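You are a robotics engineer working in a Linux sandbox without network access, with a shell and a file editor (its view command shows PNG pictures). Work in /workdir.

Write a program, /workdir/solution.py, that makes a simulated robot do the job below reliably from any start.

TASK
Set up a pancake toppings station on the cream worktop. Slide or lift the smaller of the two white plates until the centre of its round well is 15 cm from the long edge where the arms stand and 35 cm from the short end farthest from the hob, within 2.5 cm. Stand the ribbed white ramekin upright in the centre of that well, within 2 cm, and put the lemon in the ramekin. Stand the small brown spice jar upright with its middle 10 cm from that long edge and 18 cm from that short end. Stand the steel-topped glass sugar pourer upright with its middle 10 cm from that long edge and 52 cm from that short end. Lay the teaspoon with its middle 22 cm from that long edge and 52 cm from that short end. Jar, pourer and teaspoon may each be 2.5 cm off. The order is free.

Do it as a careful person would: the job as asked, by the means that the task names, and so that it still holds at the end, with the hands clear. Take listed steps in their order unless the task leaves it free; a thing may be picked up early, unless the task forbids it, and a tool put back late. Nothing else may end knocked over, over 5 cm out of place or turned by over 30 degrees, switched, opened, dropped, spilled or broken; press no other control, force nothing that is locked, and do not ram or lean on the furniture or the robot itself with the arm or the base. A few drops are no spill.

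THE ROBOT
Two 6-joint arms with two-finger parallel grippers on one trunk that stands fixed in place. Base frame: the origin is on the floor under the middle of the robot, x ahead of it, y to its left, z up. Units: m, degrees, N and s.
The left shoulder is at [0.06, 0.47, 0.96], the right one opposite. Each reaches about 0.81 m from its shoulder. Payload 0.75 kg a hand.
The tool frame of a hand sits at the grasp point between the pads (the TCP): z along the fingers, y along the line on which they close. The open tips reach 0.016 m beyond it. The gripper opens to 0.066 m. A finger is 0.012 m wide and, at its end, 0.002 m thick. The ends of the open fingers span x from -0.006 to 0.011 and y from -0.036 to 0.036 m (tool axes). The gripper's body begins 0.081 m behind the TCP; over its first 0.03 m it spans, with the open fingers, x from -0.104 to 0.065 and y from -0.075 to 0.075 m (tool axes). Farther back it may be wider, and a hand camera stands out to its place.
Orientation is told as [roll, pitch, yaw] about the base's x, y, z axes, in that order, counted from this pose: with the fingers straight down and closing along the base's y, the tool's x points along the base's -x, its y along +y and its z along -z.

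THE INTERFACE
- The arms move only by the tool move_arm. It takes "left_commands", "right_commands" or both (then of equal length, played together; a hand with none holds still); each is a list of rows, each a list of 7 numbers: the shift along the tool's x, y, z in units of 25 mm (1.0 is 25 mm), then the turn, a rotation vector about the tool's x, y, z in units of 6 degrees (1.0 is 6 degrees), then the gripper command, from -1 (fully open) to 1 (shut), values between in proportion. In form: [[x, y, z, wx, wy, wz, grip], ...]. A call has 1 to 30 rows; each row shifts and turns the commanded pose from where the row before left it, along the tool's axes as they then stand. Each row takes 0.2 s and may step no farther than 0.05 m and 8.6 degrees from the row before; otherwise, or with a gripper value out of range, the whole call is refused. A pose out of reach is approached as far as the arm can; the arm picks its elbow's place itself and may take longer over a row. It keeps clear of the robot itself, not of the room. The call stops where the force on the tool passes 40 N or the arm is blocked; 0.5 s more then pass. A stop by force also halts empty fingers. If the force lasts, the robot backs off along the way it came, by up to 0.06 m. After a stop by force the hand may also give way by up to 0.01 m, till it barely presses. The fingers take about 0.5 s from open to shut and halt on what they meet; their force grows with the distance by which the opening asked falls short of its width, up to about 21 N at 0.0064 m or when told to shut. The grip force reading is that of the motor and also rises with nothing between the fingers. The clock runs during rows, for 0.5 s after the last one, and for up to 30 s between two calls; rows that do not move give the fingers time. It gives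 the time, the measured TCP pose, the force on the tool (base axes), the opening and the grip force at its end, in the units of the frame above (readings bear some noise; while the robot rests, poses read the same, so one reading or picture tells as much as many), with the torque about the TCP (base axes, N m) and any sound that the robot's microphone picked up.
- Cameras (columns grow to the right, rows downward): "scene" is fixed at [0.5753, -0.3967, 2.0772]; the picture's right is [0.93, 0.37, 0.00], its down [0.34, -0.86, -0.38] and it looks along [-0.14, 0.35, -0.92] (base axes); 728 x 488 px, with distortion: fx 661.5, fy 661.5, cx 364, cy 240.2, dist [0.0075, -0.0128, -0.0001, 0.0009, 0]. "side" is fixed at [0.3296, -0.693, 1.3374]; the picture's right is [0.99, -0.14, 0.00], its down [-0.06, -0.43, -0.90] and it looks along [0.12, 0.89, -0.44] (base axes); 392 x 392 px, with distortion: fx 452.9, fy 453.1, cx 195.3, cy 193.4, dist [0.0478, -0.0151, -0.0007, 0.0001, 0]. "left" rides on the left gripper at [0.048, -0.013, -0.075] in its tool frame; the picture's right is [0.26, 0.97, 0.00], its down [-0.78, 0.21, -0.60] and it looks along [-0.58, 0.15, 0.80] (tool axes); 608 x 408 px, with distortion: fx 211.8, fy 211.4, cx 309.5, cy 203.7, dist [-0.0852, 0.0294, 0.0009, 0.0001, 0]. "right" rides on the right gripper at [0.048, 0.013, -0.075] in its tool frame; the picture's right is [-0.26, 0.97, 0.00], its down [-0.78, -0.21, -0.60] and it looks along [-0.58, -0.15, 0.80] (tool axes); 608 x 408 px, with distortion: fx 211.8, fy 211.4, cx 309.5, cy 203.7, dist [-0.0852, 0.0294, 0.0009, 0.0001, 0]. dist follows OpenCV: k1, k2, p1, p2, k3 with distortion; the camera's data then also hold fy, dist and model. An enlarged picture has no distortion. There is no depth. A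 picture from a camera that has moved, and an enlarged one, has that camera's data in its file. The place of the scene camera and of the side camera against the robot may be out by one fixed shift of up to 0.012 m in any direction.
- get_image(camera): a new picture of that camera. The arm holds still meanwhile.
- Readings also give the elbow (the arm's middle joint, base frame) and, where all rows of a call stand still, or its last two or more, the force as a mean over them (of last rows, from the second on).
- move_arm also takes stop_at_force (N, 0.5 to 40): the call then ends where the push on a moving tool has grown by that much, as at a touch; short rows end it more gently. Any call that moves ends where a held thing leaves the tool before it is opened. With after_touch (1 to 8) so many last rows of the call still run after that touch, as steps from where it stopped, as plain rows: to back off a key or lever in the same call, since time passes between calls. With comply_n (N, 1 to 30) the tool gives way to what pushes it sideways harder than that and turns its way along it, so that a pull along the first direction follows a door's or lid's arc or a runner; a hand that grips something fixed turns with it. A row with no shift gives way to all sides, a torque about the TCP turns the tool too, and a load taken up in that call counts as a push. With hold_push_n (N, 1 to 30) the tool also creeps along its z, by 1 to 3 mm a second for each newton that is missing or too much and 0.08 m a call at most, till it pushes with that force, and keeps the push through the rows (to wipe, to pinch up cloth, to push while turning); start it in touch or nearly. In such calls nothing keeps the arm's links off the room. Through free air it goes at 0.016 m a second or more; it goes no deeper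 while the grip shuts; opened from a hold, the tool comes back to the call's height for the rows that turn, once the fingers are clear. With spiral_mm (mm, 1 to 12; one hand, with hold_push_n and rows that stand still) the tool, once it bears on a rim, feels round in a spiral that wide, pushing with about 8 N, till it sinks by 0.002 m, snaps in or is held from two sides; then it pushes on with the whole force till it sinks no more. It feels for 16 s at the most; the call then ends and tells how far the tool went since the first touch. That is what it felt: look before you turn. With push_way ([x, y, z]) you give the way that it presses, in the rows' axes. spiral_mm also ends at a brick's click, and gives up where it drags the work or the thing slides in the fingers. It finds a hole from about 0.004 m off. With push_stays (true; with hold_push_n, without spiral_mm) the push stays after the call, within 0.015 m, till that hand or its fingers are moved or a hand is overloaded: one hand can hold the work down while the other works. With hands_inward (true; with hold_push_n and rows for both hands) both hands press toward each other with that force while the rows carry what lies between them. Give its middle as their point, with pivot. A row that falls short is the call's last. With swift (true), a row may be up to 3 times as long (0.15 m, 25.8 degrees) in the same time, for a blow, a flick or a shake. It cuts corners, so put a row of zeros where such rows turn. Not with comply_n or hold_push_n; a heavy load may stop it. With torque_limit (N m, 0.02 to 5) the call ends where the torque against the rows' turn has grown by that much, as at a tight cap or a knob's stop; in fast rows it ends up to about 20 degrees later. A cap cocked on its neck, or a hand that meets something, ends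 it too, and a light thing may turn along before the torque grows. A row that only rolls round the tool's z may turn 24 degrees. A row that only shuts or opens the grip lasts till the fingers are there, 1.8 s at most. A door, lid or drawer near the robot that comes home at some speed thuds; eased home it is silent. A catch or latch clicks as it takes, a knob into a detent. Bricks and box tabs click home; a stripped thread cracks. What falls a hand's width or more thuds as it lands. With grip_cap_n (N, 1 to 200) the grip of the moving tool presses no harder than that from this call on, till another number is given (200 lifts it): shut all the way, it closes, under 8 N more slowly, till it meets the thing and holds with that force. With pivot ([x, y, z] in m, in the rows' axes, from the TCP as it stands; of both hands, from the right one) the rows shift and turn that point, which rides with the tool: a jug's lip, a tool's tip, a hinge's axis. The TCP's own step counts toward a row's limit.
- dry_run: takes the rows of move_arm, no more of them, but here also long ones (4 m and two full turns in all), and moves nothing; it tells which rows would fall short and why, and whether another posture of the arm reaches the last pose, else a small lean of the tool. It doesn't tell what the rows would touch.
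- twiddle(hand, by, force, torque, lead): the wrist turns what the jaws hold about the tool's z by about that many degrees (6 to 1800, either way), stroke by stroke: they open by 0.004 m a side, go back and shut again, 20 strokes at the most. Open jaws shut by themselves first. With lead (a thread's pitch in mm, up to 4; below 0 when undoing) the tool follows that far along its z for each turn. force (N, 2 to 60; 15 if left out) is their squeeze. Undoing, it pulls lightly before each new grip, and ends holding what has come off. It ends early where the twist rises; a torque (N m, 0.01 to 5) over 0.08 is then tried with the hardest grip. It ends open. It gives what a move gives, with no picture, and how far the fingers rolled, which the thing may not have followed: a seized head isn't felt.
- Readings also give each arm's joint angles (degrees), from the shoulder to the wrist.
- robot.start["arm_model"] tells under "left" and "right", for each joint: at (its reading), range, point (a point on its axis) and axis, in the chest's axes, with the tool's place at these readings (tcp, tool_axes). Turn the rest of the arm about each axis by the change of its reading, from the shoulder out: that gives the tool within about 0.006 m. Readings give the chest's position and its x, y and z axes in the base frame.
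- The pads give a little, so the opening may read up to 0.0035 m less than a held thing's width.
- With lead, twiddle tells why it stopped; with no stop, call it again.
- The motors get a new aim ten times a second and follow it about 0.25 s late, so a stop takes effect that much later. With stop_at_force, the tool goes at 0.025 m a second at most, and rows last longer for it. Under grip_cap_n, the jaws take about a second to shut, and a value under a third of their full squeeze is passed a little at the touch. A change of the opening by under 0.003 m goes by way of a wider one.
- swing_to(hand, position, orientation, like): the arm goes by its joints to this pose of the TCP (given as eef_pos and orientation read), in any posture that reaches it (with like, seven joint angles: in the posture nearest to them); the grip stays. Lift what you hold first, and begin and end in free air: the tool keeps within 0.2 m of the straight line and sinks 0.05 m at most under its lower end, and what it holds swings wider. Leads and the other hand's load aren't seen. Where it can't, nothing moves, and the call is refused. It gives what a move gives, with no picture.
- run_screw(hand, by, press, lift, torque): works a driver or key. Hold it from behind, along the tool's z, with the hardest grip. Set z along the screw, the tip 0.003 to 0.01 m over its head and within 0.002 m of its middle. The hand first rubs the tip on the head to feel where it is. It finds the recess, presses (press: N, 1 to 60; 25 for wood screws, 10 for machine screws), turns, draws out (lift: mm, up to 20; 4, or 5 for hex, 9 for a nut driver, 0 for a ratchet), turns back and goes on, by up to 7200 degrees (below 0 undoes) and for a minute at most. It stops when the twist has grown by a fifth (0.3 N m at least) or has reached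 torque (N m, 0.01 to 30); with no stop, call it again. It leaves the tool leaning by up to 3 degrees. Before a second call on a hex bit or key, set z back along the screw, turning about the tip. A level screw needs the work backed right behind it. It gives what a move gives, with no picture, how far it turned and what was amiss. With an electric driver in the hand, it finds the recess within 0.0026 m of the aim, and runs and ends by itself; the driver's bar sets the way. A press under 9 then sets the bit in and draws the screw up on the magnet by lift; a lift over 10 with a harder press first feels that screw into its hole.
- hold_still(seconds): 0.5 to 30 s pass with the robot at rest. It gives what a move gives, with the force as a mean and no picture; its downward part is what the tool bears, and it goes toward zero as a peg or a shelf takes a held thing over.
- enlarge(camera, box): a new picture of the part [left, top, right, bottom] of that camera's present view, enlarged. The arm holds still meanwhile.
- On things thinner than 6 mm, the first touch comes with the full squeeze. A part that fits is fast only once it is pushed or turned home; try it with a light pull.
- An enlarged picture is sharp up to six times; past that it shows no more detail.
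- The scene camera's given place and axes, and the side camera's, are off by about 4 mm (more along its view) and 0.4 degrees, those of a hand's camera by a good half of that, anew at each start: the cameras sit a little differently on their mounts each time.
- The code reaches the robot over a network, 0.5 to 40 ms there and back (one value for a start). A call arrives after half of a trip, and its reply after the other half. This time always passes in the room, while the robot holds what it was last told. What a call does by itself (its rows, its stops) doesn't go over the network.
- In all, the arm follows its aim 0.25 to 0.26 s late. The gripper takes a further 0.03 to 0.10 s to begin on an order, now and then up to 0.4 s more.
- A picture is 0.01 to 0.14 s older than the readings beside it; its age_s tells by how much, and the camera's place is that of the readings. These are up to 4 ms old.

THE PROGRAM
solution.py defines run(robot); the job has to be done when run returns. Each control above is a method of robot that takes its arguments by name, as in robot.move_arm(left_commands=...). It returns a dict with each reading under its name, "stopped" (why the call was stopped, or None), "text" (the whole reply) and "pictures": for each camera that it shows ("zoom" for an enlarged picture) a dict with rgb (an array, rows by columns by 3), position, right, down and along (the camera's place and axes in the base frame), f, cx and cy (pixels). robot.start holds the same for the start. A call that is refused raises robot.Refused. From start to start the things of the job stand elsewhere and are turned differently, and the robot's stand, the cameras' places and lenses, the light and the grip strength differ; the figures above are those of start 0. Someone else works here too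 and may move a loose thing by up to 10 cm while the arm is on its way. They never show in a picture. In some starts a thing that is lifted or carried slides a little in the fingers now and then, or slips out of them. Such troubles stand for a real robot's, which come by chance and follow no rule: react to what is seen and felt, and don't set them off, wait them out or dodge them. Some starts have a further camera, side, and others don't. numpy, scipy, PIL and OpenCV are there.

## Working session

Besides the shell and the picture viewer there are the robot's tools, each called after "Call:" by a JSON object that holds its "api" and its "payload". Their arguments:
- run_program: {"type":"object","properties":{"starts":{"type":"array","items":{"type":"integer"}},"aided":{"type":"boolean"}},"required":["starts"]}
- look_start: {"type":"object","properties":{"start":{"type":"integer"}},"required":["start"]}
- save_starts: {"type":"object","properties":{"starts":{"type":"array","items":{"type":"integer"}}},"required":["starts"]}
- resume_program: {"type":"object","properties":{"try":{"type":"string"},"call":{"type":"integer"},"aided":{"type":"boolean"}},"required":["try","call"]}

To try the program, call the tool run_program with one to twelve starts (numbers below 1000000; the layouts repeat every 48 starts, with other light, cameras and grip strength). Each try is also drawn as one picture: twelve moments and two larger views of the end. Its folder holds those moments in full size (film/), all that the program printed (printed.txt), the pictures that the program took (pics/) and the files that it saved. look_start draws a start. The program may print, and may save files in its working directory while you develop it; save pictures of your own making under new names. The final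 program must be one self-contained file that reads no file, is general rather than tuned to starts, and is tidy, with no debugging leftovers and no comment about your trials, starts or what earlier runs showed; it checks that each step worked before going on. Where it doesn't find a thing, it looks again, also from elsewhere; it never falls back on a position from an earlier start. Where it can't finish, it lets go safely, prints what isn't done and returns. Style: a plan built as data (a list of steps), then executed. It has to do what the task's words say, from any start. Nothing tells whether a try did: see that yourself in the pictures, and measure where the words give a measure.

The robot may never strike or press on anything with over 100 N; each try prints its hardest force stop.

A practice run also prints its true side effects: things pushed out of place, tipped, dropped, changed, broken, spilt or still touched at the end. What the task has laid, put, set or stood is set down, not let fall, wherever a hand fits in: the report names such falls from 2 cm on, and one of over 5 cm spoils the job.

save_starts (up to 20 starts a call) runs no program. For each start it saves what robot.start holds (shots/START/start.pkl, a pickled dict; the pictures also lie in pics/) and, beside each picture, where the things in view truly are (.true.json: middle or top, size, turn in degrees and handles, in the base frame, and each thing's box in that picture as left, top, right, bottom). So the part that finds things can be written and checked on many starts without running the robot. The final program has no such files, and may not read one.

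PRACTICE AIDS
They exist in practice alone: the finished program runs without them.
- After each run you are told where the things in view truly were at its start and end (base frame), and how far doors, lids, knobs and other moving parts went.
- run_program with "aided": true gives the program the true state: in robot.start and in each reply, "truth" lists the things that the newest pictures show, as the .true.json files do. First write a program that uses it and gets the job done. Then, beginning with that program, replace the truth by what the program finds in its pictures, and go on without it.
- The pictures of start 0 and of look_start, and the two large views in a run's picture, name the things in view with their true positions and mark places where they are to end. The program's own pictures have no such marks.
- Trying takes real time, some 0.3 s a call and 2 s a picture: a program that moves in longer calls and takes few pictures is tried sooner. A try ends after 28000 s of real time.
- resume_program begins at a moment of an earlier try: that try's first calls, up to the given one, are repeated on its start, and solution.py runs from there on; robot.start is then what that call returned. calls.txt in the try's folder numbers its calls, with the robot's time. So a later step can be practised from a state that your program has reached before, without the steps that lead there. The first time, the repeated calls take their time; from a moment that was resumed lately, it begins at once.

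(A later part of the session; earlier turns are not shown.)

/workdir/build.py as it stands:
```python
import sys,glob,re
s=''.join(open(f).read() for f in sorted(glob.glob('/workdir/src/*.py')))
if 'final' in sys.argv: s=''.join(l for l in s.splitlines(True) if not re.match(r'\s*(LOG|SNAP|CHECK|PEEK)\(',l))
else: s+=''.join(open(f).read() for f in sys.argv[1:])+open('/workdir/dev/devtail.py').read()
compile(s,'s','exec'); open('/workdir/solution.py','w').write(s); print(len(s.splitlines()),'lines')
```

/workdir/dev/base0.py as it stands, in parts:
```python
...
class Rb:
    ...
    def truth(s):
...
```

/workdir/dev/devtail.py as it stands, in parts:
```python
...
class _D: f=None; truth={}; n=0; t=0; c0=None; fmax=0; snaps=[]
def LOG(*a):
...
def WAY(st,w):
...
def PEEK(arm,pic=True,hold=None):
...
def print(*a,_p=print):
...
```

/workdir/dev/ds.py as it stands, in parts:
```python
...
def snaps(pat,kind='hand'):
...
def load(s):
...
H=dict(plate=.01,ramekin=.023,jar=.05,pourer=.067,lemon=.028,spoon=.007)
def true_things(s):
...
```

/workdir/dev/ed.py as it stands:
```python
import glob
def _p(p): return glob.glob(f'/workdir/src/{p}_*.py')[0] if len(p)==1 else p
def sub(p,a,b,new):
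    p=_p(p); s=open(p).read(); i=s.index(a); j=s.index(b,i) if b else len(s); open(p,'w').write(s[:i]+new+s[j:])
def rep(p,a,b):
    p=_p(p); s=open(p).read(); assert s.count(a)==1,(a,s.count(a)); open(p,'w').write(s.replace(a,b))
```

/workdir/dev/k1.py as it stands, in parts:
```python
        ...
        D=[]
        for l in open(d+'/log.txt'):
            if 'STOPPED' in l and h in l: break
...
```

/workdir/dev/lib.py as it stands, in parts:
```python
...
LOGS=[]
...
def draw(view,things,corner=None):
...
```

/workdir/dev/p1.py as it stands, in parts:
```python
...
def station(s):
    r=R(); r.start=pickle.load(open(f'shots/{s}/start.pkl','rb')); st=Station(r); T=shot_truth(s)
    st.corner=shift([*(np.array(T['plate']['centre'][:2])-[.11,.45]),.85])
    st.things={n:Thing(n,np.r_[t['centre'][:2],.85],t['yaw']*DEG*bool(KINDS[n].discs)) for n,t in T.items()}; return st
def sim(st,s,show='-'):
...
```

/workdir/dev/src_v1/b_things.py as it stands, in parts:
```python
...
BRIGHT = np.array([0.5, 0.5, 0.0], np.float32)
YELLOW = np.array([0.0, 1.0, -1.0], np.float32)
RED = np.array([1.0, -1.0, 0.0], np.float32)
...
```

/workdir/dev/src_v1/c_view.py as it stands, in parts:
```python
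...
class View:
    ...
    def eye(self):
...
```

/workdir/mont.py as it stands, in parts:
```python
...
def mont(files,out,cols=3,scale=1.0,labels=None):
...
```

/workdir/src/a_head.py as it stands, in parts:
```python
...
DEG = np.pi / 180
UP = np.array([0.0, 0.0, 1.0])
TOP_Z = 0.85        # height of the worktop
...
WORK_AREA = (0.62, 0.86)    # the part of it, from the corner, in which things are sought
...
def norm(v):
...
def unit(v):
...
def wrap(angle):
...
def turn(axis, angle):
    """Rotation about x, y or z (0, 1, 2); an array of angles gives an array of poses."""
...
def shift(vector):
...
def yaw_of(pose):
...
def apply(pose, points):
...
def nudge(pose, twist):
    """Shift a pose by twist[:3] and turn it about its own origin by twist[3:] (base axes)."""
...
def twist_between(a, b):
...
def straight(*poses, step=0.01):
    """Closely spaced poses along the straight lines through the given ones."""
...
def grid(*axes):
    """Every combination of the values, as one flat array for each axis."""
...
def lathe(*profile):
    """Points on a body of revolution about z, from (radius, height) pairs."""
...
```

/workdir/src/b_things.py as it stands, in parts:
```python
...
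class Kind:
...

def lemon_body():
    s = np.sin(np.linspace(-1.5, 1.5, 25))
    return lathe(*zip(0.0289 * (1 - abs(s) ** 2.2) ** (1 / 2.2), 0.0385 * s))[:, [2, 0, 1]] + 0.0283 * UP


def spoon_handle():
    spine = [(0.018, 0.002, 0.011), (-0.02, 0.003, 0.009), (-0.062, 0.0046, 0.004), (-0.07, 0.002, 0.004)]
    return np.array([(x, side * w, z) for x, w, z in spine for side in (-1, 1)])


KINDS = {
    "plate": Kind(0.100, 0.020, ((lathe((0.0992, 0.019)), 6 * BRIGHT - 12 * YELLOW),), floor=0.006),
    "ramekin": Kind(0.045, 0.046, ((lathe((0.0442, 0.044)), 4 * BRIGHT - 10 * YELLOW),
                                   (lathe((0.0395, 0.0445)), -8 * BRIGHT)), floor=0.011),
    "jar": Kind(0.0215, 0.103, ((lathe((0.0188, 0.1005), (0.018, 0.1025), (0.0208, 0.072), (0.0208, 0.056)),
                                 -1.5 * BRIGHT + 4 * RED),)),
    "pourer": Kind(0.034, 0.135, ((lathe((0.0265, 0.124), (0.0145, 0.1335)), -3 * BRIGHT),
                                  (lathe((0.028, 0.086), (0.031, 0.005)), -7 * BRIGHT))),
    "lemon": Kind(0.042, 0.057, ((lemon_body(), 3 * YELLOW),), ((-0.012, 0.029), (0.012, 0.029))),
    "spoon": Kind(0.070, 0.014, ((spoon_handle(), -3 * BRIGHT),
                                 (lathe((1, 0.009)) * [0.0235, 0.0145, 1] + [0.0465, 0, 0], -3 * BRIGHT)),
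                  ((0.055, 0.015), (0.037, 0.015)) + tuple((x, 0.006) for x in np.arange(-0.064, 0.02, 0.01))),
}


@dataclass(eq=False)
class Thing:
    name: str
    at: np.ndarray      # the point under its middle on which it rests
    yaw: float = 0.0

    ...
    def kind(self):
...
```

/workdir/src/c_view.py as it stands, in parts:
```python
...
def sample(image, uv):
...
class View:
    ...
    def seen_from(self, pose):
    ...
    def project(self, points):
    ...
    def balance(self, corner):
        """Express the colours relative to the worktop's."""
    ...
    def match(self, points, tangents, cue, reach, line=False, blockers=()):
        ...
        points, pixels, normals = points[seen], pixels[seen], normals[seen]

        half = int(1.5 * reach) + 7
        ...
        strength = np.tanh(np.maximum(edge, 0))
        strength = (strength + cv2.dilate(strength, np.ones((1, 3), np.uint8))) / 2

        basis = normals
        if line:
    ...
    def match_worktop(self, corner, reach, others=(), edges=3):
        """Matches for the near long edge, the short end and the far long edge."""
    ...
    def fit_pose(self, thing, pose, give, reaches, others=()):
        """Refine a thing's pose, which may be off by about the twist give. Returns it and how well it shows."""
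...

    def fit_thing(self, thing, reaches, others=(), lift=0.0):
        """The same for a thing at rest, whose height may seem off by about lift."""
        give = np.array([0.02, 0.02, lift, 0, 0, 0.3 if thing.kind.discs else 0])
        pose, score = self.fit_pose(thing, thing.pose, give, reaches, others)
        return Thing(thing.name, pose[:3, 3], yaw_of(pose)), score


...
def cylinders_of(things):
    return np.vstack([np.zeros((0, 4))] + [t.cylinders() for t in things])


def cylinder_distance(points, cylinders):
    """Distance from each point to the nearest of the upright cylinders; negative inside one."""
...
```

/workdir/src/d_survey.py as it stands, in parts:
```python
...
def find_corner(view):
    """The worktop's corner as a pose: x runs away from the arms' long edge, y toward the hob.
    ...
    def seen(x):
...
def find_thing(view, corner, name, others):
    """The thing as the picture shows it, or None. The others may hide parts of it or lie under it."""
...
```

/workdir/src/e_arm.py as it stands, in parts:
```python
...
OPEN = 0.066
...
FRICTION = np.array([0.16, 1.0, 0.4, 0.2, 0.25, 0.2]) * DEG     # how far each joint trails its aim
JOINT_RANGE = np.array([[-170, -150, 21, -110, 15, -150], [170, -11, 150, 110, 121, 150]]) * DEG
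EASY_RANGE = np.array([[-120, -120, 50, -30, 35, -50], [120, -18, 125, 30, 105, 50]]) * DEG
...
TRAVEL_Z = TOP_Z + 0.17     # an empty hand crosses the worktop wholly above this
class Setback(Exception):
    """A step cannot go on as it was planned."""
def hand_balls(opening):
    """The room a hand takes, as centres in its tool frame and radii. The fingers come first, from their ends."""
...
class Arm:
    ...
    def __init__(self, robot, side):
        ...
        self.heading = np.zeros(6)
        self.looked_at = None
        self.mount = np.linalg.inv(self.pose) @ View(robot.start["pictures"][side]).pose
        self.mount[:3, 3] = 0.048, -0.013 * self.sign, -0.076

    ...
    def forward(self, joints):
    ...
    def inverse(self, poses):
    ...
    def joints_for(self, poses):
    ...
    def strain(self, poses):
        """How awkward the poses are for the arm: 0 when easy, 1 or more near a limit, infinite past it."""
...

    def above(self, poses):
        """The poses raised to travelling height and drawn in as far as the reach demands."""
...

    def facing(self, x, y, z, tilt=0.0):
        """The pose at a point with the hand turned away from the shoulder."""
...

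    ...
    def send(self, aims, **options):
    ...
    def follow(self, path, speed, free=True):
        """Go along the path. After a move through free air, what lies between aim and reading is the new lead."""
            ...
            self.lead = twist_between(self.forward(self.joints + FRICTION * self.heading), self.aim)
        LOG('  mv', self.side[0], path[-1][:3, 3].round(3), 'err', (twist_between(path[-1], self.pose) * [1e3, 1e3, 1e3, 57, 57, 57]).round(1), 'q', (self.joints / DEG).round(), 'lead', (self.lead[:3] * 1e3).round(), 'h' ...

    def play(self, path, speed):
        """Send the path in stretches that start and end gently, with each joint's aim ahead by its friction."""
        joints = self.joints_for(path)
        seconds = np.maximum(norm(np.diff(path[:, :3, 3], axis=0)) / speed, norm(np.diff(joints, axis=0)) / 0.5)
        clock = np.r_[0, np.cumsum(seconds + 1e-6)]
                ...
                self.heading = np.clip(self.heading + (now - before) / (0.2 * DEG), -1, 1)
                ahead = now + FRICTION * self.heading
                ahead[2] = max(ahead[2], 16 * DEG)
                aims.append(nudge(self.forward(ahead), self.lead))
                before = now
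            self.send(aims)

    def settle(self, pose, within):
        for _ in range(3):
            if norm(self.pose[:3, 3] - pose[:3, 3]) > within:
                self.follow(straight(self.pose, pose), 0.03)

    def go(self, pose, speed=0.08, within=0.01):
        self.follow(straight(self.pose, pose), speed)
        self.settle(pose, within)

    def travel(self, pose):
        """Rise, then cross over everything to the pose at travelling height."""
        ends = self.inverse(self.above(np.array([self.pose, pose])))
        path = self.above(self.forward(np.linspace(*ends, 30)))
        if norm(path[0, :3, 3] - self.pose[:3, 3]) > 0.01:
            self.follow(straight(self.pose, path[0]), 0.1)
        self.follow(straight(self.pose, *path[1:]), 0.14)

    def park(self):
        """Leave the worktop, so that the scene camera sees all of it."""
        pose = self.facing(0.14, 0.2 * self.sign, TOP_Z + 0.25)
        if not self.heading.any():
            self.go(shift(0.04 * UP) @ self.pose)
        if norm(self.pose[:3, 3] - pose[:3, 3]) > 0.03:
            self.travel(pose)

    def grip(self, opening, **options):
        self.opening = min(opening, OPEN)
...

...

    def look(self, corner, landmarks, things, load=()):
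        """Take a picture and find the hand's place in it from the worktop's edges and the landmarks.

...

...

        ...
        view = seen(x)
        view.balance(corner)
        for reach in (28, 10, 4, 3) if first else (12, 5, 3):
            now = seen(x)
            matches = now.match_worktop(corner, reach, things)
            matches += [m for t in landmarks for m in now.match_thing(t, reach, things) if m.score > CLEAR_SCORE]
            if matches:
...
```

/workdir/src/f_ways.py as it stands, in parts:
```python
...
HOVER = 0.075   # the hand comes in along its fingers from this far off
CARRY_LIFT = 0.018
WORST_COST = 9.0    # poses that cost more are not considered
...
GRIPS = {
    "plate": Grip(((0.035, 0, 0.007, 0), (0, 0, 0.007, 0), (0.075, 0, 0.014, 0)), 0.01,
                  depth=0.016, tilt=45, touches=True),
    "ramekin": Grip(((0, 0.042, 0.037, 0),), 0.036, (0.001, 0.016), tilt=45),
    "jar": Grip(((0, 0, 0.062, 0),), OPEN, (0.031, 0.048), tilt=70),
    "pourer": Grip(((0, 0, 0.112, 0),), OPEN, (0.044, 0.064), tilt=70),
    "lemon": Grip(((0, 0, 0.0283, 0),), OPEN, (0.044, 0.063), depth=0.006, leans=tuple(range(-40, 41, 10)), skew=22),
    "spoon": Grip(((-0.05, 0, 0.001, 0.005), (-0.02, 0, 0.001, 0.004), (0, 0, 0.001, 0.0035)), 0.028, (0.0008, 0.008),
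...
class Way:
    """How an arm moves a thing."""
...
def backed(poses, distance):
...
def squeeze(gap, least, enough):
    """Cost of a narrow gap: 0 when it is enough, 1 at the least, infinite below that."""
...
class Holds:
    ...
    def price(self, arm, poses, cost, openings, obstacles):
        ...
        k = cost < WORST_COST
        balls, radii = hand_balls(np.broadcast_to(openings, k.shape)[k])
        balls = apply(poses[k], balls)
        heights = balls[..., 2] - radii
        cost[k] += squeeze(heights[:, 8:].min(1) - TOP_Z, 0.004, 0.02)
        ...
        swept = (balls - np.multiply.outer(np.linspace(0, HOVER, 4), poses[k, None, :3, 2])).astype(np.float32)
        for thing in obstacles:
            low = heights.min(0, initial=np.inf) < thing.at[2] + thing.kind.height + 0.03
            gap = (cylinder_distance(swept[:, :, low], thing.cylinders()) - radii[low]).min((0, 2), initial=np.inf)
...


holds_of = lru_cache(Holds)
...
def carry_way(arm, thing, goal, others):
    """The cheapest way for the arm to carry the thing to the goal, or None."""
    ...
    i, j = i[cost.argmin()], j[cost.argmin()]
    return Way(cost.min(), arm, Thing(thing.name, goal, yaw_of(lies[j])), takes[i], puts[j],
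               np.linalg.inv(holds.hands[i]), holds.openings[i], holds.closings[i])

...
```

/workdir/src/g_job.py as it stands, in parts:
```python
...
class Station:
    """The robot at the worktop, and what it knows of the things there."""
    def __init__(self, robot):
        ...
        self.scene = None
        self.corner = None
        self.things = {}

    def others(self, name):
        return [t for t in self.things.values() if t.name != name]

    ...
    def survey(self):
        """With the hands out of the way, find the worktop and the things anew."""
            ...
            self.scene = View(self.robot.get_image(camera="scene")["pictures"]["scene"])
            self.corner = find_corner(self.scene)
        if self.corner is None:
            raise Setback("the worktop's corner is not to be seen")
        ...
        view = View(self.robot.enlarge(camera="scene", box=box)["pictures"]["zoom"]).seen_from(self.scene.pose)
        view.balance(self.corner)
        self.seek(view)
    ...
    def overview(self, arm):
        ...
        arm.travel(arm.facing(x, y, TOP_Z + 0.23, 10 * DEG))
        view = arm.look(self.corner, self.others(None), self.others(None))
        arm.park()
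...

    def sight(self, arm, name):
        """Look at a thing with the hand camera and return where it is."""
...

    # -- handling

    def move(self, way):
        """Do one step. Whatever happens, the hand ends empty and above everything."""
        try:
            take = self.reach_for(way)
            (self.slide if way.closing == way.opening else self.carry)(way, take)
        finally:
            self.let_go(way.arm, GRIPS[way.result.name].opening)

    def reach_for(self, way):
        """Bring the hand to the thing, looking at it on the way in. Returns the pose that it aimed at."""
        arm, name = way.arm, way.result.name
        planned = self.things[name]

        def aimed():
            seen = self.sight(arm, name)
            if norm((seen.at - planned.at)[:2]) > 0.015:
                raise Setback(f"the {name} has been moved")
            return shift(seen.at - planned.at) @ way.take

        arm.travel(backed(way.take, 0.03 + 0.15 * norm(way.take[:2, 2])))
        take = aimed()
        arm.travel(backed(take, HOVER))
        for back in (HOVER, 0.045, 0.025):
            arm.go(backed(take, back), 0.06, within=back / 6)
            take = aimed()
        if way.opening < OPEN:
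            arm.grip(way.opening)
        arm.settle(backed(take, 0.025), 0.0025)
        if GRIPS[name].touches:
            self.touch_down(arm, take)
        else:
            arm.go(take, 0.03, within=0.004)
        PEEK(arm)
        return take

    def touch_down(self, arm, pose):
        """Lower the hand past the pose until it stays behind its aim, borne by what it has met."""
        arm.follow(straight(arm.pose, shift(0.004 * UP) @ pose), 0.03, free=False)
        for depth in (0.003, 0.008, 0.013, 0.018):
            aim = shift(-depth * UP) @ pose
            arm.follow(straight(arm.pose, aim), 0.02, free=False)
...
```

```bash
cd /workdir && python3 - <<'E'
import sys; sys.path.append('dev')
from ed import *
sub('b','def lemon_body','@dataclass(eq','''def lemon_body():
    s = np.sin(np.linspace(-1.5, 1.5, 25))
    return lathe(*zip(0.0284 * (1 - abs(s) ** 2.25) ** (1 / 2.25), 0.038 * s))[:, [2, 0, 1]] + 0.0285 * UP


def spoon_handle():
    spine = [(0.018, 0.0018, 0.0135), (-0.02, 0.0032, 0.009), (-0.062, 0.0042, 0.0025), (-0.069, 0.002, 0.0025)]
    return np.array([(x, side * w, z - under) for x, w, z in spine for side in (-1, 1) for under in (0, 0.0025)])


def spoon_bowl():
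    return lathe((1, 0.009), (0.7, 0.003), (0.3, 0.0005)) * [0.0233, 0.014, 1] + [0.047, 0, 0]


STEEL = -3 * BRIGHT - 6 * YELLOW
KINDS = {
    "plate": Kind(0.100, 0.020, ((lathe((0.0997, 0.020)), 6 * BRIGHT - 12 * YELLOW),), floor=0.006),
    "ramekin": Kind(0.045, 0.046, ((lathe((0.0447, 0.046)), 4 * BRIGHT - 10 * YELLOW),
                                   (lathe((0.0406, 0.046)), -8 * BRIGHT)), floor=0.011),
    "jar": Kind(0.0215, 0.103, ((lathe((0.0188, 0.101), (0.018, 0.103), (0.0206, 0.072), (0.0206, 0.0575)),
                                 -1.5 * BRIGHT + 3 * RED),)),
    "pourer": Kind(0.034, 0.135, ((lathe((0.0268, 0.1245), (0.0155, 0.133)), -3 * BRIGHT),
                                  (lathe((0.0284, 0.0853), (0.033, 0.003)), -7 * BRIGHT))),
    "lemon": Kind(0.042, 0.057, ((lemon_body(), 3 * YELLOW),), ((-0.012, 0.029), (0.012, 0.029))),
    "spoon": Kind(0.070, 0.014, ((spoon_handle(), STEEL), (spoon_bowl(), STEEL)),
                  ((0.055, 0.015), (0.037, 0.015)) + tuple((x, 0.006) for x in np.arange(-0.064, 0.02, 0.01))),
}


''')
E
cat > dev/m2.py <<'E'
from ds import *
pat=sys.argv[1]; E={k:[] for k in KINDS}; seen=set()
for s in snaps(pat,'zoom'):
    T=true_things(s); k=(s['run'],*np.concatenate([t.at for t in T.values()]).round(2))
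    if k in seen: continue
    seen.add(k); v=load(s); F={}
    for n in KINDS:
        LOGS.clear(); t=find_thing(v,s['corner'],n,list(F.values()))
        if t: F[n]=t
        ok=abs(T[n].at[2]-.86)<.025
        e=(t.at-T[n].at)[:2]*1e3 if t else None
        if t and norm(e)<8: E[n].append([*e,wrap(2*(t.yaw-T[n].yaw))/2/DEG if t.kind.discs else 0,v.fit_thing(t,(2,),F.values())[1]])
        elif ok or t: print(s['run'],s['n'],n,e,s['truth'][n]['tilt'],LOGS[:2])
for n,e in E.items(): e=np.array(e); print(n,len(e),'mean',e.mean(0).round(1),'sd',e.std(0).round(1),'max',abs(e).max(0).round(1),'minscore',e[:,3].min().round(2))
E
cat > dev/m3.py <<'E'
from ds import *
E={k:[] for k in KINDS}; rng=np.random.default_rng(0)
for s in snaps(sys.argv[1]):
    L=[l.split() for l in open('runs/'+s['run'].replace('_','_start')+'/log.txt') if l.split()[:1]==[str(s['n'])] and ' sight ' in l]
    if not L: continue
    n=L[0][3]; T=true_things(s); v=load(s); t=T[n]; give=np.array([.004,.004,.002,0,0,.1])
    sc=v.fit_pose(t,t.pose,give,(8,3),T.values())[1]; a=rng.uniform(0,6.3); null=[v.fit_pose(t,shift([d*np.cos(a),d*np.sin(a),0])@t.pose,give,(8,3),T.values())[1] for d in(.025,.07)]
    E[n].append([sc,*null])
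    if sc<.4: print(s['run'],s['n'],n,round(sc,2),end='; ')
for n,e in E.items(): e=np.array(e); print('\n',n,len(e),'true',np.percentile(e[:,0],[0,5,50]).round(2),'25mm',np.percentile(e[:,1],[50,90,100]).round(2),'70mm',np.percentile(e[:,2],[50,90,100]).round(2),end='')
E
export OMP_NUM_THREADS=1; python3 dev/m2.py '009*' > /tmp/o1 2>&1 & python3 dev/m3.py '009*'; wait; echo; cat /tmp/o1
```

```text
009_10 295 jar 0.39; 009_6 63 spoon 0.35; 009_7 66 plate 0.0; 
 plate 84 true [0.   0.46 0.67] 25mm [0.   0.32 0.47] 70mm [0. 0. 0.]
 ramekin 64 true [0.53 0.64 0.79] 25mm [0.16 0.25 0.31] 70mm [0.   0.18 0.5 ]
 jar 66 true [0.39 0.46 0.64] 25mm [0.   0.08 0.31] 70mm [0.   0.   0.08]
 pourer 56 true [0.57 0.62 0.68] 25mm [0.22 0.34 0.66] 70mm [0.   0.18 0.41]
 lemon 40 true [0.52 0.54 0.7 ] 25mm [0.   0.14 0.48] 70mm [0. 0. 0.]
 spoon 188 true [0.35 0.44 0.61] 25mm [0.27 0.59 0.77] 70mm [0.   0.23 0.58]
009_10 383 jar [ 3.45414187 -8.88393268] 90 ['   cand jar [ 0.503 -0.313  0.85 ] 0.41 0.43', '   cand jar [ 0.51  -0.228  0.85 ] 0.29 0.26']
plate 96 mean [ 0.  -0.3  0.   1. ] sd [0.5 1.  0.  0. ] max [1.3 3.1 0.  1. ] minscore 0.87
ramekin 89 mean [-0.1  0.4  0.   0.8] sd [0.7 0.8 0.  0.1] max [1.7 1.8 0.  0.9] minscore 0.6
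jar 95 mean [-0.1  0.1  0.   0.8] sd [0.9 0.7 0.  0. ] max [1.7 1.7 0.  0.8] minscore 0.73
pourer 96 mean [-0.3 -0.4  0.   0.8] sd [1.  1.4 0.  0. ] max [2.3 3.3 0.  0.9] minscore 0.71
lemon 89 mean [ 0.5 -0.5 -1.   0.9] sd [2.1 2.2 5.1 0. ] max [ 6.5  5.  20.4  0.9] minscore 0.82
spoon 96 mean [-0.4 -0.2  0.2  0.7] sd [0.6 1.1 0.7 0.1] max [1.8 1.9 2.5 0.8] minscore 0.6
```

```bash
cd /workdir && cat > /tmp/t.py <<'E'
import sys; sys.path.append('/workdir/dev')
from ds import *
ims=[];lab=[];last=None
for s in snaps('009*','zoom'):
    if s['run']==last: continue
    last=s['run']; v=load(s); T=true_things(s); t=find_thing(v,s['corner'],'lemon',[])
    x,y=np.meshgrid(np.linspace(-.055,.055,220),np.linspace(.04,-.04,160)); P=apply(T['lemon'].pose,np.dstack([x,y,0*x+.0285]))
    ims.append(sample(draw(v,[t]),v.project(P))); lab.append(f"{wrap(2*(t.yaw-T['lemon'].yaw))/2/DEG:.0f} t{s['truth']['lemon']['tilt']}")
mont(ims,'v/a.png',6,1,lab); print(s['truth']['lemon'])
E
python3 /tmp/t.py
```

```text
{'name': 'lemon', 'centre': [0.454, 0.042, 0.895], 'size': [0.084, 0.058, 0.057], 'yaw': 43.0, 'tilt': 24, 'foot_top_z': [0.848, 0.942]}
```

View /workdir/v/a.png

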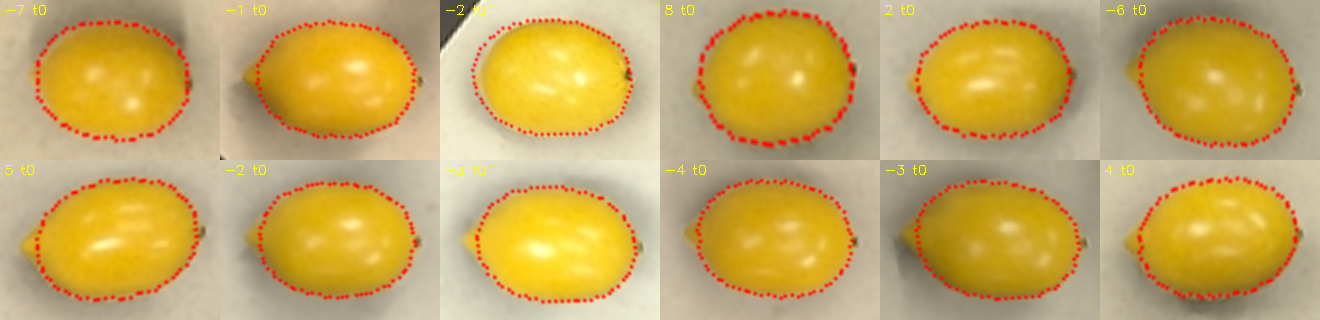

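```bash
cd /workdir && cat > dev/m4.py <<'E'
from ds import *
E={k:[] for k in KINDS}; C={}
for s in snaps(sys.argv[1]):
    r=s['run'].replace('_','_start')
    if r not in C: C[r]={-p['n']:p for p in pickle.load(open(f'runs/{r}/snaps.pkl','rb'))['snaps'] if p['n']<0}; L=[l.split() for l in open(f'runs/{r}/log.txt') if ' STEP ' in l]
    p=C[r].get(s['n'])
    if p is None or p['hold'] is None: continue
    n=[l[3] for l in L if int(l[0])<s['n']][-1]; T=true_things(s); v=load(s).seen_from(p['mount']); t=T[n]
    h,sc=v.fit_pose(t,p['hold'],np.array([.008,.002,.008,.02,.1,.02]),(24,8,3))
    c=lambda h:(apply(p['hand']@h,np.array([[0,0,H[n]]]))[0]-t.at-H[n]*UP)*1e3
    E[n].append([*c(p['hold']),*c(h),sc])
    if sc<.45 or norm(c(h))>9 or norm(c(p['hold']))>14: print(s['run'],s['n'],n,c(p['hold']).round(),c(h).round(),round(sc,2),(twist_between(p['hold'],h)*np.repeat([1e3,57],3)).round(),s['truth'][n]['tilt'])
for n,e in E.items():
    if e: e=np.array(e); print(n,len(e),'med',np.median(e,0).round(1),'mad',(1.5*np.median(abs(e-np.median(e,0)),0)).round(1))
E
python3 dev/m4.py '009*'
```

```text
009_0 160 spoon [-104.   67.   43.] [-104.   67.   43.] 0.0 [0. 0. 0. 0. 0. 0.] 18
009_0 162 spoon [-114.  130.   16.] [-114.  130.   16.] 0.0 [0. 0. 0. 0. 0. 0.] 18
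009_0 222 spoon [-4.  8.  5.] [-4.  8.  5.] 0.0 [0. 0. 0. 0. 0. 0.] 10
009_0 224 spoon [-5.  7.  3.] [-5.  7.  3.] 0.0 [0. 0. 0. 0. 0. 0.] 9
009_0 256 pourer [-12.   7.  23.] [-8.  4.  8.] 0.48 [-8.  1. 17. -0. -5.  0.] 1
009_0 260 pourer [-11.   9.  24.] [-9.  6. 11.] 0.44 [-8. -0. 14. -1. -6.  0.] 0
009_0 320 ramekin [ 1. -4.  7.] [ 5.  2. -3.] 0.38 [-1. -1. 11. -1.  4.  1.] 5
009_0 322 ramekin [ 1. -5.  7.] [ 4.  2. -3.] 0.37 [-1. -1. 11. -1.  4.  1.] 5
009_10 238 ramekin [-7. -2.  3.] [-5.  1.  1.] 0.33 [-0.  1.  2.  1.  4. -0.] 1
009_10 240 ramekin [-9.  0.  4.] [-7.  2.  2.] 0.34 [ 0.  1.  1.  1.  5. -0.] 1
009_10 368 lemon [ -1.   3. -14.] [ 2.  6. -5.] 0.62 [-7. -2. -6. -0.  3. -0.] 28
009_16 152 pourer [-1. -1. 15.] [-2. -1.  3.] 0.52 [14. -1.  1. -0.  6.  0.] 1
009_16 249 lemon [-1. -1. -1.] [-2.  0. -2.] 0.39 [-1.  2.  2.  0. -3. -0.] 29
009_16 251 lemon [ 0. -0. -2.] [-0.  2. -3.] 0.35 [-2.  2.  3.  0. -4. -0.] 36
009_3 220 jar [-1. -0.  1.] [-2. -1.  1.] 0.44 [ 0.  0. -0. -0. -0.  0.] 1
009_3 252 lemon [1. 2. 2.] [2. 1. 2.] 0.42 [-0. -1. -0. -0. -2.  0.] 25
009_3 254 lemon [1. 2. 1.] [2. 2. 1.] 0.4 [-0. -1.  0. -0. -2.  0.] 30
009_4 126 ramekin [-1.  5. 18.] [ 0.  4. 14.] 0.46 [-3. -0.  4. -0. -4.  0.] 5
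009_4 128 ramekin [-1.  5. 18.] [-1.  5. 11.] 0.43 [-0.  0.  8. -0. -1.  0.] 5
009_4 221 spoon [  2. -11. -11.] [  2. -11.  -6.] 0.71 [-3.  1. -3.  0.  3.  0.] 2
009_4 223 spoon [  0. -10. -10.] [  1. -10.  -6.] 0.81 [-3.  1. -3.  0.  3.  0.] 2
009_4 282 ramekin [ 2. -4.  5.] [ 2. -3.  1.] 0.45 [-0. -0.  4.  0. -0. -0.] 3
009_4 284 ramekin [ 2. -4.  9.] [ 2. -1. -1.] 0.44 [-2. -0. 10. -0. -2.  0.] 3
009_4 345 lemon [ 3. -4. -2.] [ 3. -3. -2.] 0.41 [ 1.  0.  1.  0.  1. -0.] 37
009_4 347 lemon [ 4. -2. -0.] [ 4. -1. -1.] 0.37 [ 1.  0.  1.  0.  1. -0.] 44
009_6 74 spoon [ 8.  8. -4.] [10. 11. -8.] 0.7 [ 1.  2.  5.  0. -0.  0.] 2
009_6 76 spoon [ 9.  3. -3.] [11.  5. -8.] 0.74 [ 2.  2.  5.  0. -0.  0.] 2
009_6 138 ramekin [ 3. -1. 11.] [2. 1. 9.] 0.55 [-3.  1.  2.  1. -1. -0.] 3
009_6 140 ramekin [ 6. -6. 15.] [ 6. -3.  6.] 0.57 [-2. -1.  9. -0.  1.  0.] 3
009_6 201 lemon [2. 0. 0.] [ 1.  2. -1.] 0.44 [-2.  1.  2.  0. -2.  0.] 22
009_6 203 lemon [2. 0. 3.] [ 2. -0.  3.] 0.39 [-0. -0.  0. -0. -1.  0.] 27
009_7 167 ramekin [ 2.  1. 19.] [ 0. -1. 13.] 0.39 [ 2. -1.  5. -0. -2. -0.] 0
009_7 169 ramekin [ 1.  1. 19.] [-1. -2. 15.] 0.41 [ 3. -2.  4. -1. -1. -0.] 0
009_7 203 spoon [ 1.  1. 12.] [ 2.  1. 15.] 0.23 [-2.  1. -2.  0.  1.  0.] 11
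009_7 205 spoon [ 2.  0. 11.] [ 2. -0. 14.] 0.22 [-2.  0. -2. -0.  0. -0.] 11
009_7 239 ramekin [2. 1. 5.] [ 3.  1. -5.] 0.42 [ 5.  1.  9.  1.  2. -1.] 5
009_7 241 ramekin [1. 5. 4.] [ 1.  4. -2.] 0.45 [ 3. -0.  6.  0. -1. -0.] 5
009_7 308 lemon [ 2.  4. -1.] [ 3.  5. -1.] 0.42 [-2. -0.  0. -0. -1. -0.] 22
009_8 177 ramekin [ 1. -4.  4.] [ 2. -0. -0.] 0.36 [-1. -0.  5. -1.  3.  0.] 1
009_8 179 ramekin [ 3. -5.  5.] [ 4. -4.  5.] 0.33 [ 0. -0. -0. -0.  2.  0.] 1
ramekin 26 med [ 1.3  0.8  7.2  1.1  1.  -0.1  0.5] mad [1.3 3.2 3.2 1.9 2.8 3.8 0.1]
jar 22 med [-0.5 -0.3  0.7 -1.3 -0.9  0.5  0.6] mad [0.8 1.3 1.1 1.  1.8 1.4 0.1]
pourer 26 med [-1.5  2.4  2.6 -0.8  1.5  0.3  0.6] mad [1.1 2.6 1.7 1.2 3.2 1.8 0.1]
lemon 20 med [ 1.1  0.1 -0.9  2.1  1.3 -0.8  0.5] mad [2.2 3.1 1.2 2.2 3.4 2.3 0.1]
spoon 16 med [ 0.4  1.3 -0.8  0.5  1.2  1.4  0.6] mad [2.7 5.5 5.1 5.  5.5 9.5 0.2]
```

```bash
cd /workdir && python3 - <<'E'
import sys; sys.path.append('dev')
from ed import *
rep('c','''        strength = (strength + cv2.dilate(strength, np.ones((1, 3), np.uint8))) / 2
''','''        play = int(np.clip(0.0012 * self.focal[0] / norm(points - self.eye).mean(), 1, 4))
        strength = (strength + cv2.dilate(strength, np.ones((1, 2 * play + 1), np.uint8))) / 2
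''')
sub('c','    def fit_thing','        pose, score = self.fit','''    def fit_thing(self, thing, reaches, others=()):
        """The same for a thing at rest."""
        give = np.array([0.02, 0.02, 0, 0, 0, 0.3 if thing.kind.discs else 0])
''')
rep('e','''        self.looked_at = None
''','''        self.corner = None
        self.looked_at = None
''')
sub('e','    def above(','    def facing','''    def within_reach(self, poses, reach=0.592):
        """The poses drawn in level toward the shoulder until the wrist is no farther from it than that."""
        wrist = self.wrist(poses) - self.error[6:]
        outward = wrist * [1, 1, 0]
        excess = norm(outward) - np.sqrt(np.maximum(reach ** 2 - wrist[..., 2] ** 2, 0))
        return shift(-np.maximum(excess, 0)[..., None] * unit(outward)) @ poses

    def above(self, poses):
        """The poses raised to travelling height."""
        balls, radii = hand_balls(OPEN)
        lowest = (poses[..., 2, :3] @ balls.T - radii).min(-1) + poses[..., 2, 3]
        return self.within_reach(shift(np.maximum(TRAVEL_Z - lowest, 0)[..., None] * UP) @ poses, 0.565)

    def balls(self, poses, opening):
        """The room that hand and forearm take at each of the poses, as centres and radii."""
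        swing, pitch = self.inverse(poses)[:, :2].T
        elbow = (turn(2, swing) @ turn(1, pitch))[:, :3, 0] * self.lengths[0]
        forearm = self.shoulder + np.linspace(self.wrist(poses), elbow, 6, axis=1)[:, 1:4]
        centres, radii = hand_balls(opening)
        return np.hstack([apply(poses, centres), forearm]), np.r_[radii, [0.04] * 3]

    def on_worktop(self, points):
        """The points as distances from the long edge, from the short end and from the top."""
        return (points - self.corner[:3, 3]) @ self.corner[:3, :3]

''')
rep('e','''        joints = self.joints_for(path)
        seconds''','''        joints = self.joints_for(self.within_reach(path, 0.596))
        seconds''')
rep('e','''                ahead = now + FRICTION * self.heading
                ahead[2] = max(ahead[2], 16 * DEG)
                aims.append(nudge(self.forward(ahead), self.lead))
''','''                aims.append(nudge(self.forward(now + FRICTION * self.heading), self.lead))
''')
rep('e','[-170, -150, 21,','[-170, -150, 24,')
sub('e','    def settle','    def go(','''    def settle(self, pose, within):
        """Close in on the pose, without bearing down on what may be in the way."""
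        lowered = 0.0
        for _ in range(4):
            miss = pose[:3, 3] - self.pose[:3, 3]
            lowered -= miss[2]
            if norm(miss) < within or lowered > 0.02:
                break
            self.follow(straight(self.pose, pose), 0.03)
        if norm(pose[:3, 3] - self.pose[:3, 3]) > within + 0.01:
            raise Setback("the hand does not get to its place")

    def touch_down(self, pose, newtons=4):
        """Come to just over the pose, then sink until the hand presses lightly on what is under it."""
        self.follow(straight(self.pose, shift(0.003 * UP) @ pose), 0.03, free=False)
        for rows in (10, 5, 5, 5, 5):
            height = self.pose[2, 3]
            self.send([self.aim] * rows, hold_push_n=newtons, push_way=(-self.aim[2, :3]).tolist())
            sunk = height - self.pose[2, 3]
            self.aim = shift(-(sunk + 0.003) * UP) @ self.aim
            LOG('  sunk', round(sunk * 1e3, 1), 'off', ((self.pose - pose)[:3, 3] * 1e3).round(1), _D.last[self.side + '_contact_force'])
            if sunk < 0.001:
                return
        raise Setback("the hand finds nothing to bear on")

''')
rep('e',"'' if free else 'contact')","'' if free else 'contact', 'F', np.round(_D.last[self.side + '_contact_force']))")
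rep('e','''            self.go(shift(0.04 * UP) @ self.pose)
''','''            self.follow(straight(self.pose, self.above(shift(0.04 * UP) @ self.pose)), 0.08)
''')
sub('e','    def grip(','        LOG(','''    def grip(self, opening):
        self.opening = opening
        self.send([self.aim] * 3)
''')
rep('e','def look(self, corner, landmarks, things, load=()):','def look(self, things, load=()):')
sub('e','        """Take a picture and find','        whole =','''        """Take a picture and find the hand's place in it from the worktop's edges and the things.

        The load, which is the parts of what the hand holds in its tool frame, may hide some of these.
        """
''')
rep('e','view.balance(corner)','view.balance(self.corner)')
rep('e','match_worktop(corner,','match_worktop(self.corner,')
rep('e','for t in landmarks','for t in things')

rep('f','CARRY_LIFT = 0.018','CARRY_LIFT = 0.024')
rep('f','''        balls, radii = hand_balls(np.broadcast_to(openings, k.shape)[k])
        balls = apply(poses[k], balls)
''','''        balls, radii = arm.balls(poses[k], np.broadcast_to(openings, k.shape)[k])
''')
rep('f','''        for thing in obstacles:
            low''','''        cost[k] += squeeze(WORK_AREA[1] - (arm.on_worktop(balls)[..., 1] + radii)[:, :-3].max(1), 0, 0.03)
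        for thing in obstacles:
            low''')
rep('f','depth=0.006, leans','depth=0.007, leans')
sub('f','    return Way(cost.min()',None,'''    way = Way(cost.min(), arm, Thing(thing.name, goal, yaw_of(lies[j])), takes[i], puts[j],
              np.linalg.inv(holds.hands[i]), holds.openings[i], holds.closings[i])
    way.cost += carry_route(way, way.take, others)[0]
    return way if way.cost < 2 * WORST_COST else None


def carry_route(way, start, others):
    """The cost and the poses of a path from just over the start to just over the way's end.

    It keeps the thing low and over the worktop, and goes round others where it can.
    """
    arm, kind = way.arm, way.result.kind
    twist, phase = twist_between(start, way.put), np.linspace(0, 1, 36)
    direct = np.array([nudge(start, twist * p) for p in phase])
    foot = np.array([(x, 0, kind.height / 2, r) for x, r in kind.footprint])
    direct[:, 2, 3] -= apply(direct @ way.hold, foot[:, :3])[..., 2].min(1) - kind.height / 2 - TOP_Z
    sideways = unit(np.cross(UP, twist[:3]))

    def gaps(path, thing):
        """The gap to the thing at each pose of the path: of the load, level and upward, and of the arm."""
        load, cylinders = apply(path @ way.hold, foot[:, :3]), thing.cylinders()
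        level = (norm(load[:, :, None, :2] - cylinders[:, :2]) - cylinders[:, 2] - foot[:, 3:]).min((1, 2))
        return level, load[..., 2].min(1) - kind.height / 2 - cylinders[0, 3]

    def route(early, late, clears):
        bend = 3 * phase * (1 - phase) * (early * (1 - phase) + late * phase)
        path = shift(bend[:, None] * sideways) @ direct
        along = np.r_[0, np.cumsum(norm(np.diff(path[:, :3, 3], axis=0)))]
        margin = np.minimum(0.025, 0.003 + 0.4 * np.minimum(along, along[-1] - along))
        lift = np.zeros(len(path))
        for level, upward in (gaps(path, t) for t in others if t.kind.height < clears):
            lift = np.maximum(lift, -upward * (level < margin))
        lift = (lift - abs(along[:, None] - along)).max(1)
        path = arm.within_reach(shift((lift + CARRY_LIFT)[:, None] * UP) @ path)
        balls, radii = arm.balls(path, GRIPS[way.result.name].held[1])
        gap = np.min([(cylinder_distance(balls, cylinders_of(others)) - radii).min(1)]
                     + [np.maximum(*gaps(path, t)) for t in others], axis=0)
        inland = arm.on_worktop((path @ way.hold)[:, :3, 3])[:, :2].min(1)
        danger = (0.8 * margin - gap).max() / 0.008, (min(0.07, inland[0]) - inland.min()) / 0.01
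        cost = along[-1] * (1 + 60 * lift.mean()) + 5 * lift.max() + 0.2 * np.minimum(arm.strain(path), 100).mean()
        return cost + (np.maximum(danger, 0) ** 2).sum() - norm(twist[:2]), path

    best = route(0, 0, 0.08)
    for step, clears in ((0.06, 0.08), (0.15, 0.08), (0.1, np.inf)):
        if best[0] > (0.3 if step < 0.1 else 1.0):
            best = min(best, *map(route, *grid(*[step * np.arange(-2, 3)] * 2, clears)), key=lambda r: r[0])
    return best


''')
rep('f','at each pose of the path: of the load, level and upward, and of the arm.','from the load at each pose of the path, level and upward.')
rep('g','''            self.corner = find_corner(self.scene)
''','''            self.corner = self.arms[0].corner = self.arms[1].corner = find_corner(self.scene)
''')
rep('g','arm.look(self.corner, self.others(None), self.others(None))','arm.look(self.others(None))')
rep('g','''        self.things = {}

    def others''','''        self.things = {}
        self.lost = None    # the thing that a hand camera last failed to see, where it was looked for

    def others''')
sub('g','    def sight(','    # -- handling','''    def watch(self, arm, thing):
        """Find the hand's place anew and make sure that the thing is still where it was."""
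        view = arm.look(self.others(None))
        give = np.array([0.003, 0.003, 0.002, 0, 0, 0.1])
        pose, score = view.fit_pose(thing, thing.pose, give, (6, 3), self.others(None))
        LOG('  sight', thing.name, 'moved', ((pose[:3, 3] - thing.at) * 1000).round(1), 'score', round(score, 2))
        confirmed = self.lost and self.lost.name == thing.name and norm(self.lost.at - thing.at) < 0.006
        if (score < 0.33 or norm(pose[:3, 3] - thing.at) > 0.012) and not confirmed:
            self.lost = thing
            raise Setback(f"the {thing.name} is not where it was")

    def watch_load(self, way):
        """Find the hand's place anew, and the thing's place in the hand. Returns the way, set right for that."""
        arm, thing = way.arm, way.result
        view = arm.look(self.others(thing.name), [apply(way.hold, cloud) for cloud, _ in thing.kind.parts])
        self.check_held(way)
        give = np.array([0.008, 0.002, 0.008, 0.02, 0.1, 0.02])
        hold, score = view.seen_from(arm.mount).fit_pose(thing, way.hold, give, (30, 10, 4))
        LOG('  in hand', (twist_between(way.hold, hold) * np.repeat([1e3, 57], 3)).round(), round(score, 2))
        if score < 0.33 or thing.name == "spoon":
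            return way
        middle = thing.kind.height / 2 * UP[None]
        slid = apply(way.put @ hold, middle)[0] - apply(way.put @ way.hold, middle)[0]
        return replace(way, hold=hold, put=shift(-slid) @ way.put)

    def check_held(self, way):
        least, greatest = GRIPS[way.result.name].held
        if not least < way.arm.width - way.closing < greatest:
            raise Setback(f"the {way.result.name} is not in the fingers")

''')
sub('g','    def move(',None,'''    def move(self, way):
        """Do one step. Whatever happens, the hand ends empty and above everything."""
        try:
            self.reach_for(way)
            (self.slide if way.closing == way.opening else self.carry)(way)
        finally:
            self.let_go(way.arm, GRIPS[way.result.name].opening)

    def reach_for(self, way):
        """Bring the hand to the thing, with an eye on it on the way in."""
        arm, thing, take = way.arm, self.things[way.result.name], way.take
        arm.travel(backed(take, HOVER))
        arm.look(self.others(None))
        for back in (HOVER, 0.045, 0.025):
            arm.go(arm.within_reach(backed(take, back)), 0.06, within=back / 6)
            self.watch(arm, thing)
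        if way.opening < OPEN:
            arm.grip(way.opening)
        arm.settle(backed(take, 0.02), 0.0025)
        if GRIPS[thing.name].touches:
            arm.touch_down(take)
        else:
            arm.go(take, 0.03, within=0.004)
        PEEK(arm)

    def let_go(self, arm, opening):
        """Open the fingers, draw them back and rise."""
        if arm.opening < opening - 0.007:
            arm.grip(opening)
        if arm.pose[2, 3] < TRAVEL_Z - 0.02:
            arm.follow(straight(arm.pose, backed(arm.pose, HOVER)), 0.04)
        PEEK(arm)
        arm.travel(arm.pose)
        arm.grip(OPEN)

    def slide(self, way):
        arm = way.arm
        pressed = shift(-0.008 * UP) @ arm.pose
        end = shift(way.put[:3, 3] - way.take[:3, 3]) @ pressed
        arm.follow(straight(pressed, end), 0.04, free=False)
        short = (end - arm.pose)[:3, 3] * [1, 1, 0]
        arm.follow(straight(end, shift(short.clip(-0.01, 0.01)) @ end), 0.03, free=False)
        arm.go(shift(0.03 * UP) @ arm.pose, 0.04)

    def carry(self, way):
        arm, thing = way.arm, way.result
        arm.grip(way.closing)
        self.check_held(way)
        # Of what the hand has missed its aim by, the closing fingers undo all that is across the pads.
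        missed = nudge(np.eye(4), twist_between(np.eye(4), np.linalg.inv(way.take) @ arm.pose) * [1, 0, 1, 0, 1, 0])
        way = replace(way, put=way.put @ missed, hold=np.linalg.inv(missed) @ way.hold)
        try:
            way = self.bring_over(way)
        except Setback as trouble:
            if "left the tool" not in str(trouble):
                self.check_held(way)
                arm.touch_down(arm.pose)
            raise
        if thing.name == "lemon" and thing.at[2] > TOP_Z + 0.005:
            # The fingers fit between lemon and ramekin only with their tips, so they stop just inside the rim.
            middle = apply(way.put @ way.hold, thing.kind.height / 2 * UP[None])[0]
            put = shift(thing.at + 0.038 * UP - middle) @ way.put
            arm.go(shift(0.02 * UP) @ put, 0.03, within=0.003)
            arm.follow(straight(arm.pose, put), 0.02, free=False)
            PEEK(arm)
            arm.grip(0.061)
        else:
            arm.go(shift(0.016 * UP) @ way.put, 0.03, within=0.003)
            arm.touch_down(way.put, 3)
            PEEK(arm)

    def bring_over(self, way):
        """Carry the thing to just over its goal, a stretch at a time. Returns the way as it then stands."""
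        arm, others = way.arm, self.others(way.result.name)
        arm.go(carry_route(way, arm.pose, others)[1][0], 0.04, within=0.006)
        for _ in range(12):
            way = self.watch_load(way)
            PEEK(arm, False, way.hold)
            if norm((arm.pose - arm.within_reach(shift(0.05 * UP) @ way.put))[:2, 3]) < 0.02:
                return way
            route = carry_route(way, arm.pose, others)[1]
            LOG('  route', round(carry_route(way, arm.pose, others)[0], 1), (((route @ way.hold)[::5, 2, 3] - TOP_Z) * 1000).round())
            stretches = int(norm(np.diff(route[:, :2, 3], axis=0)).sum() / 0.09) + 1
            stretch = route[1:len(route) // stretches + 1]
            arm.follow(straight(arm.pose, *stretch), 0.05)
            arm.settle(stretch[-1], 0.007)
        raise Setback(f"the {way.result.name} does not get to its place")


''')
E
sed -i "s/('did not get','miss')/('not in the fingers','miss')/" sm
sed -i 's/^    st.things={n/    st.arms[0].corner=st.arms[1].corner=st.corner\n    st.things={n/' dev/p1.py
cat > dev/e3.py <<'E'
def run(robot):
    st=Station(robot); st.survey(); arm=st.arms[0]; rng=np.random.default_rng(int(abs(robot.start['left_eef_pos'][0])*1e5))
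    opts=[(-0.05,0.005),(-0.05,0),(-0.035,0.0045),(-0.035,0),(-0.02,0.0035),(0,0.003)]
    for k in list(rng.permutation(6))+list(rng.permutation(6)):
        x,w=opts[k]; st.survey(); T=_D.truth['spoon']
        th=st.things['spoon']=Thing('spoon',np.r_[T['centre'][:2],.85]-_D.off,T['yaw']*DEG); st.lost=th
        GRIPS['spoon']=replace(GRIPS['spoon'],points=((x,0,.001,w),),held=(0.001,0.012)); holds_of.cache_clear(); h=holds_of('spoon')
        sk=abs(np.array([yaw_of(s) for s in h.spins]))/DEG
        h.cost=((h.tilt-rng.choice([25,45]))/15)**2+(h.lean/10)**2; h.take_cost=np.where(np.isfinite(h.take_cost),h.cost+((sk-rng.choice([20,50]))/25)**2,np.inf)
        way=carry_way(arm,th,apply(st.corner,np.array([[0.31,0.48,0]]))[0],st.others('spoon'))
        if not way: LOG('RES',x,'no way'); continue
        n0=len(_D.snaps); e=''
        try: st.move(way)
        except Setback as err: e=str(err)[-32:]
        P=[p for p in _D.snaps[n0:] if p['n']<0]
        LOG('RES',x,w,'t0',T['tilt'],' '.join(WAY(st,way).split('] ')[1].split()[i] for i in(0,1,7,8,10)),[(round(p['width']*1e3,1),p['truth']['spoon']['tilt']) for p in P[1:2]+P[-2:]],e)
E
python3 build.py dev/e3.py; python3 dev/p1.py v 5
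```

```text
1428 lines
5  pla l0.4 spo l1.2 pou l0.7 ram r0.5 jar r0.0 lem r1.4  1.4
    plate left cost 0.4 to [0.15 0.35] skew 48 x 15 op 10 | tilt 25 lean 0 q[-48 -51  80   0  36   0] | tilt 25 lean 0 q[-52 -31  43   2  53  -4]
    spoon left cost 1.2 to [0.22 0.52] skew -30 x -48 op 41 | tilt 25 lean 0 q[-27 -27  37 -16  60  39] | tilt 25 lean 0 q[-40 -55  88  21  37 -45]
    pourer left cost 0.7 to [0.1  0.52] skew 0 x 3 op 66 | tilt 0 lean 0 q[-18 -56  66   0  80 -18] | tilt 0 lean 0 q[-41 -58  69   0  79 -21]
    ramekin right cost 0.5 to [0.15 0.35] skew -10 x 14 op 36 | tilt 15 lean 0 q[ 38 -69 103 -10  44  35] | tilt 15 lean 0 q[ 50 -35  44 -10  69  43]
    jar right cost 0.0 to [0.1  0.18] skew -40 x 3 op 66 | tilt 5 lean 0 q[ 27 -51  67   1  69 -14] | tilt 5 lean 0 q[ 41 -58  80   1  64  -9]
    lemon right cost 1.4 to [0.15 0.35] skew 0 x 8 op 66 | tilt 40 lean 0 q[ 26 -33  50 -24  38  38] | tilt 20 lean 0 q[ 53 -35  43  -9  63  25]
```

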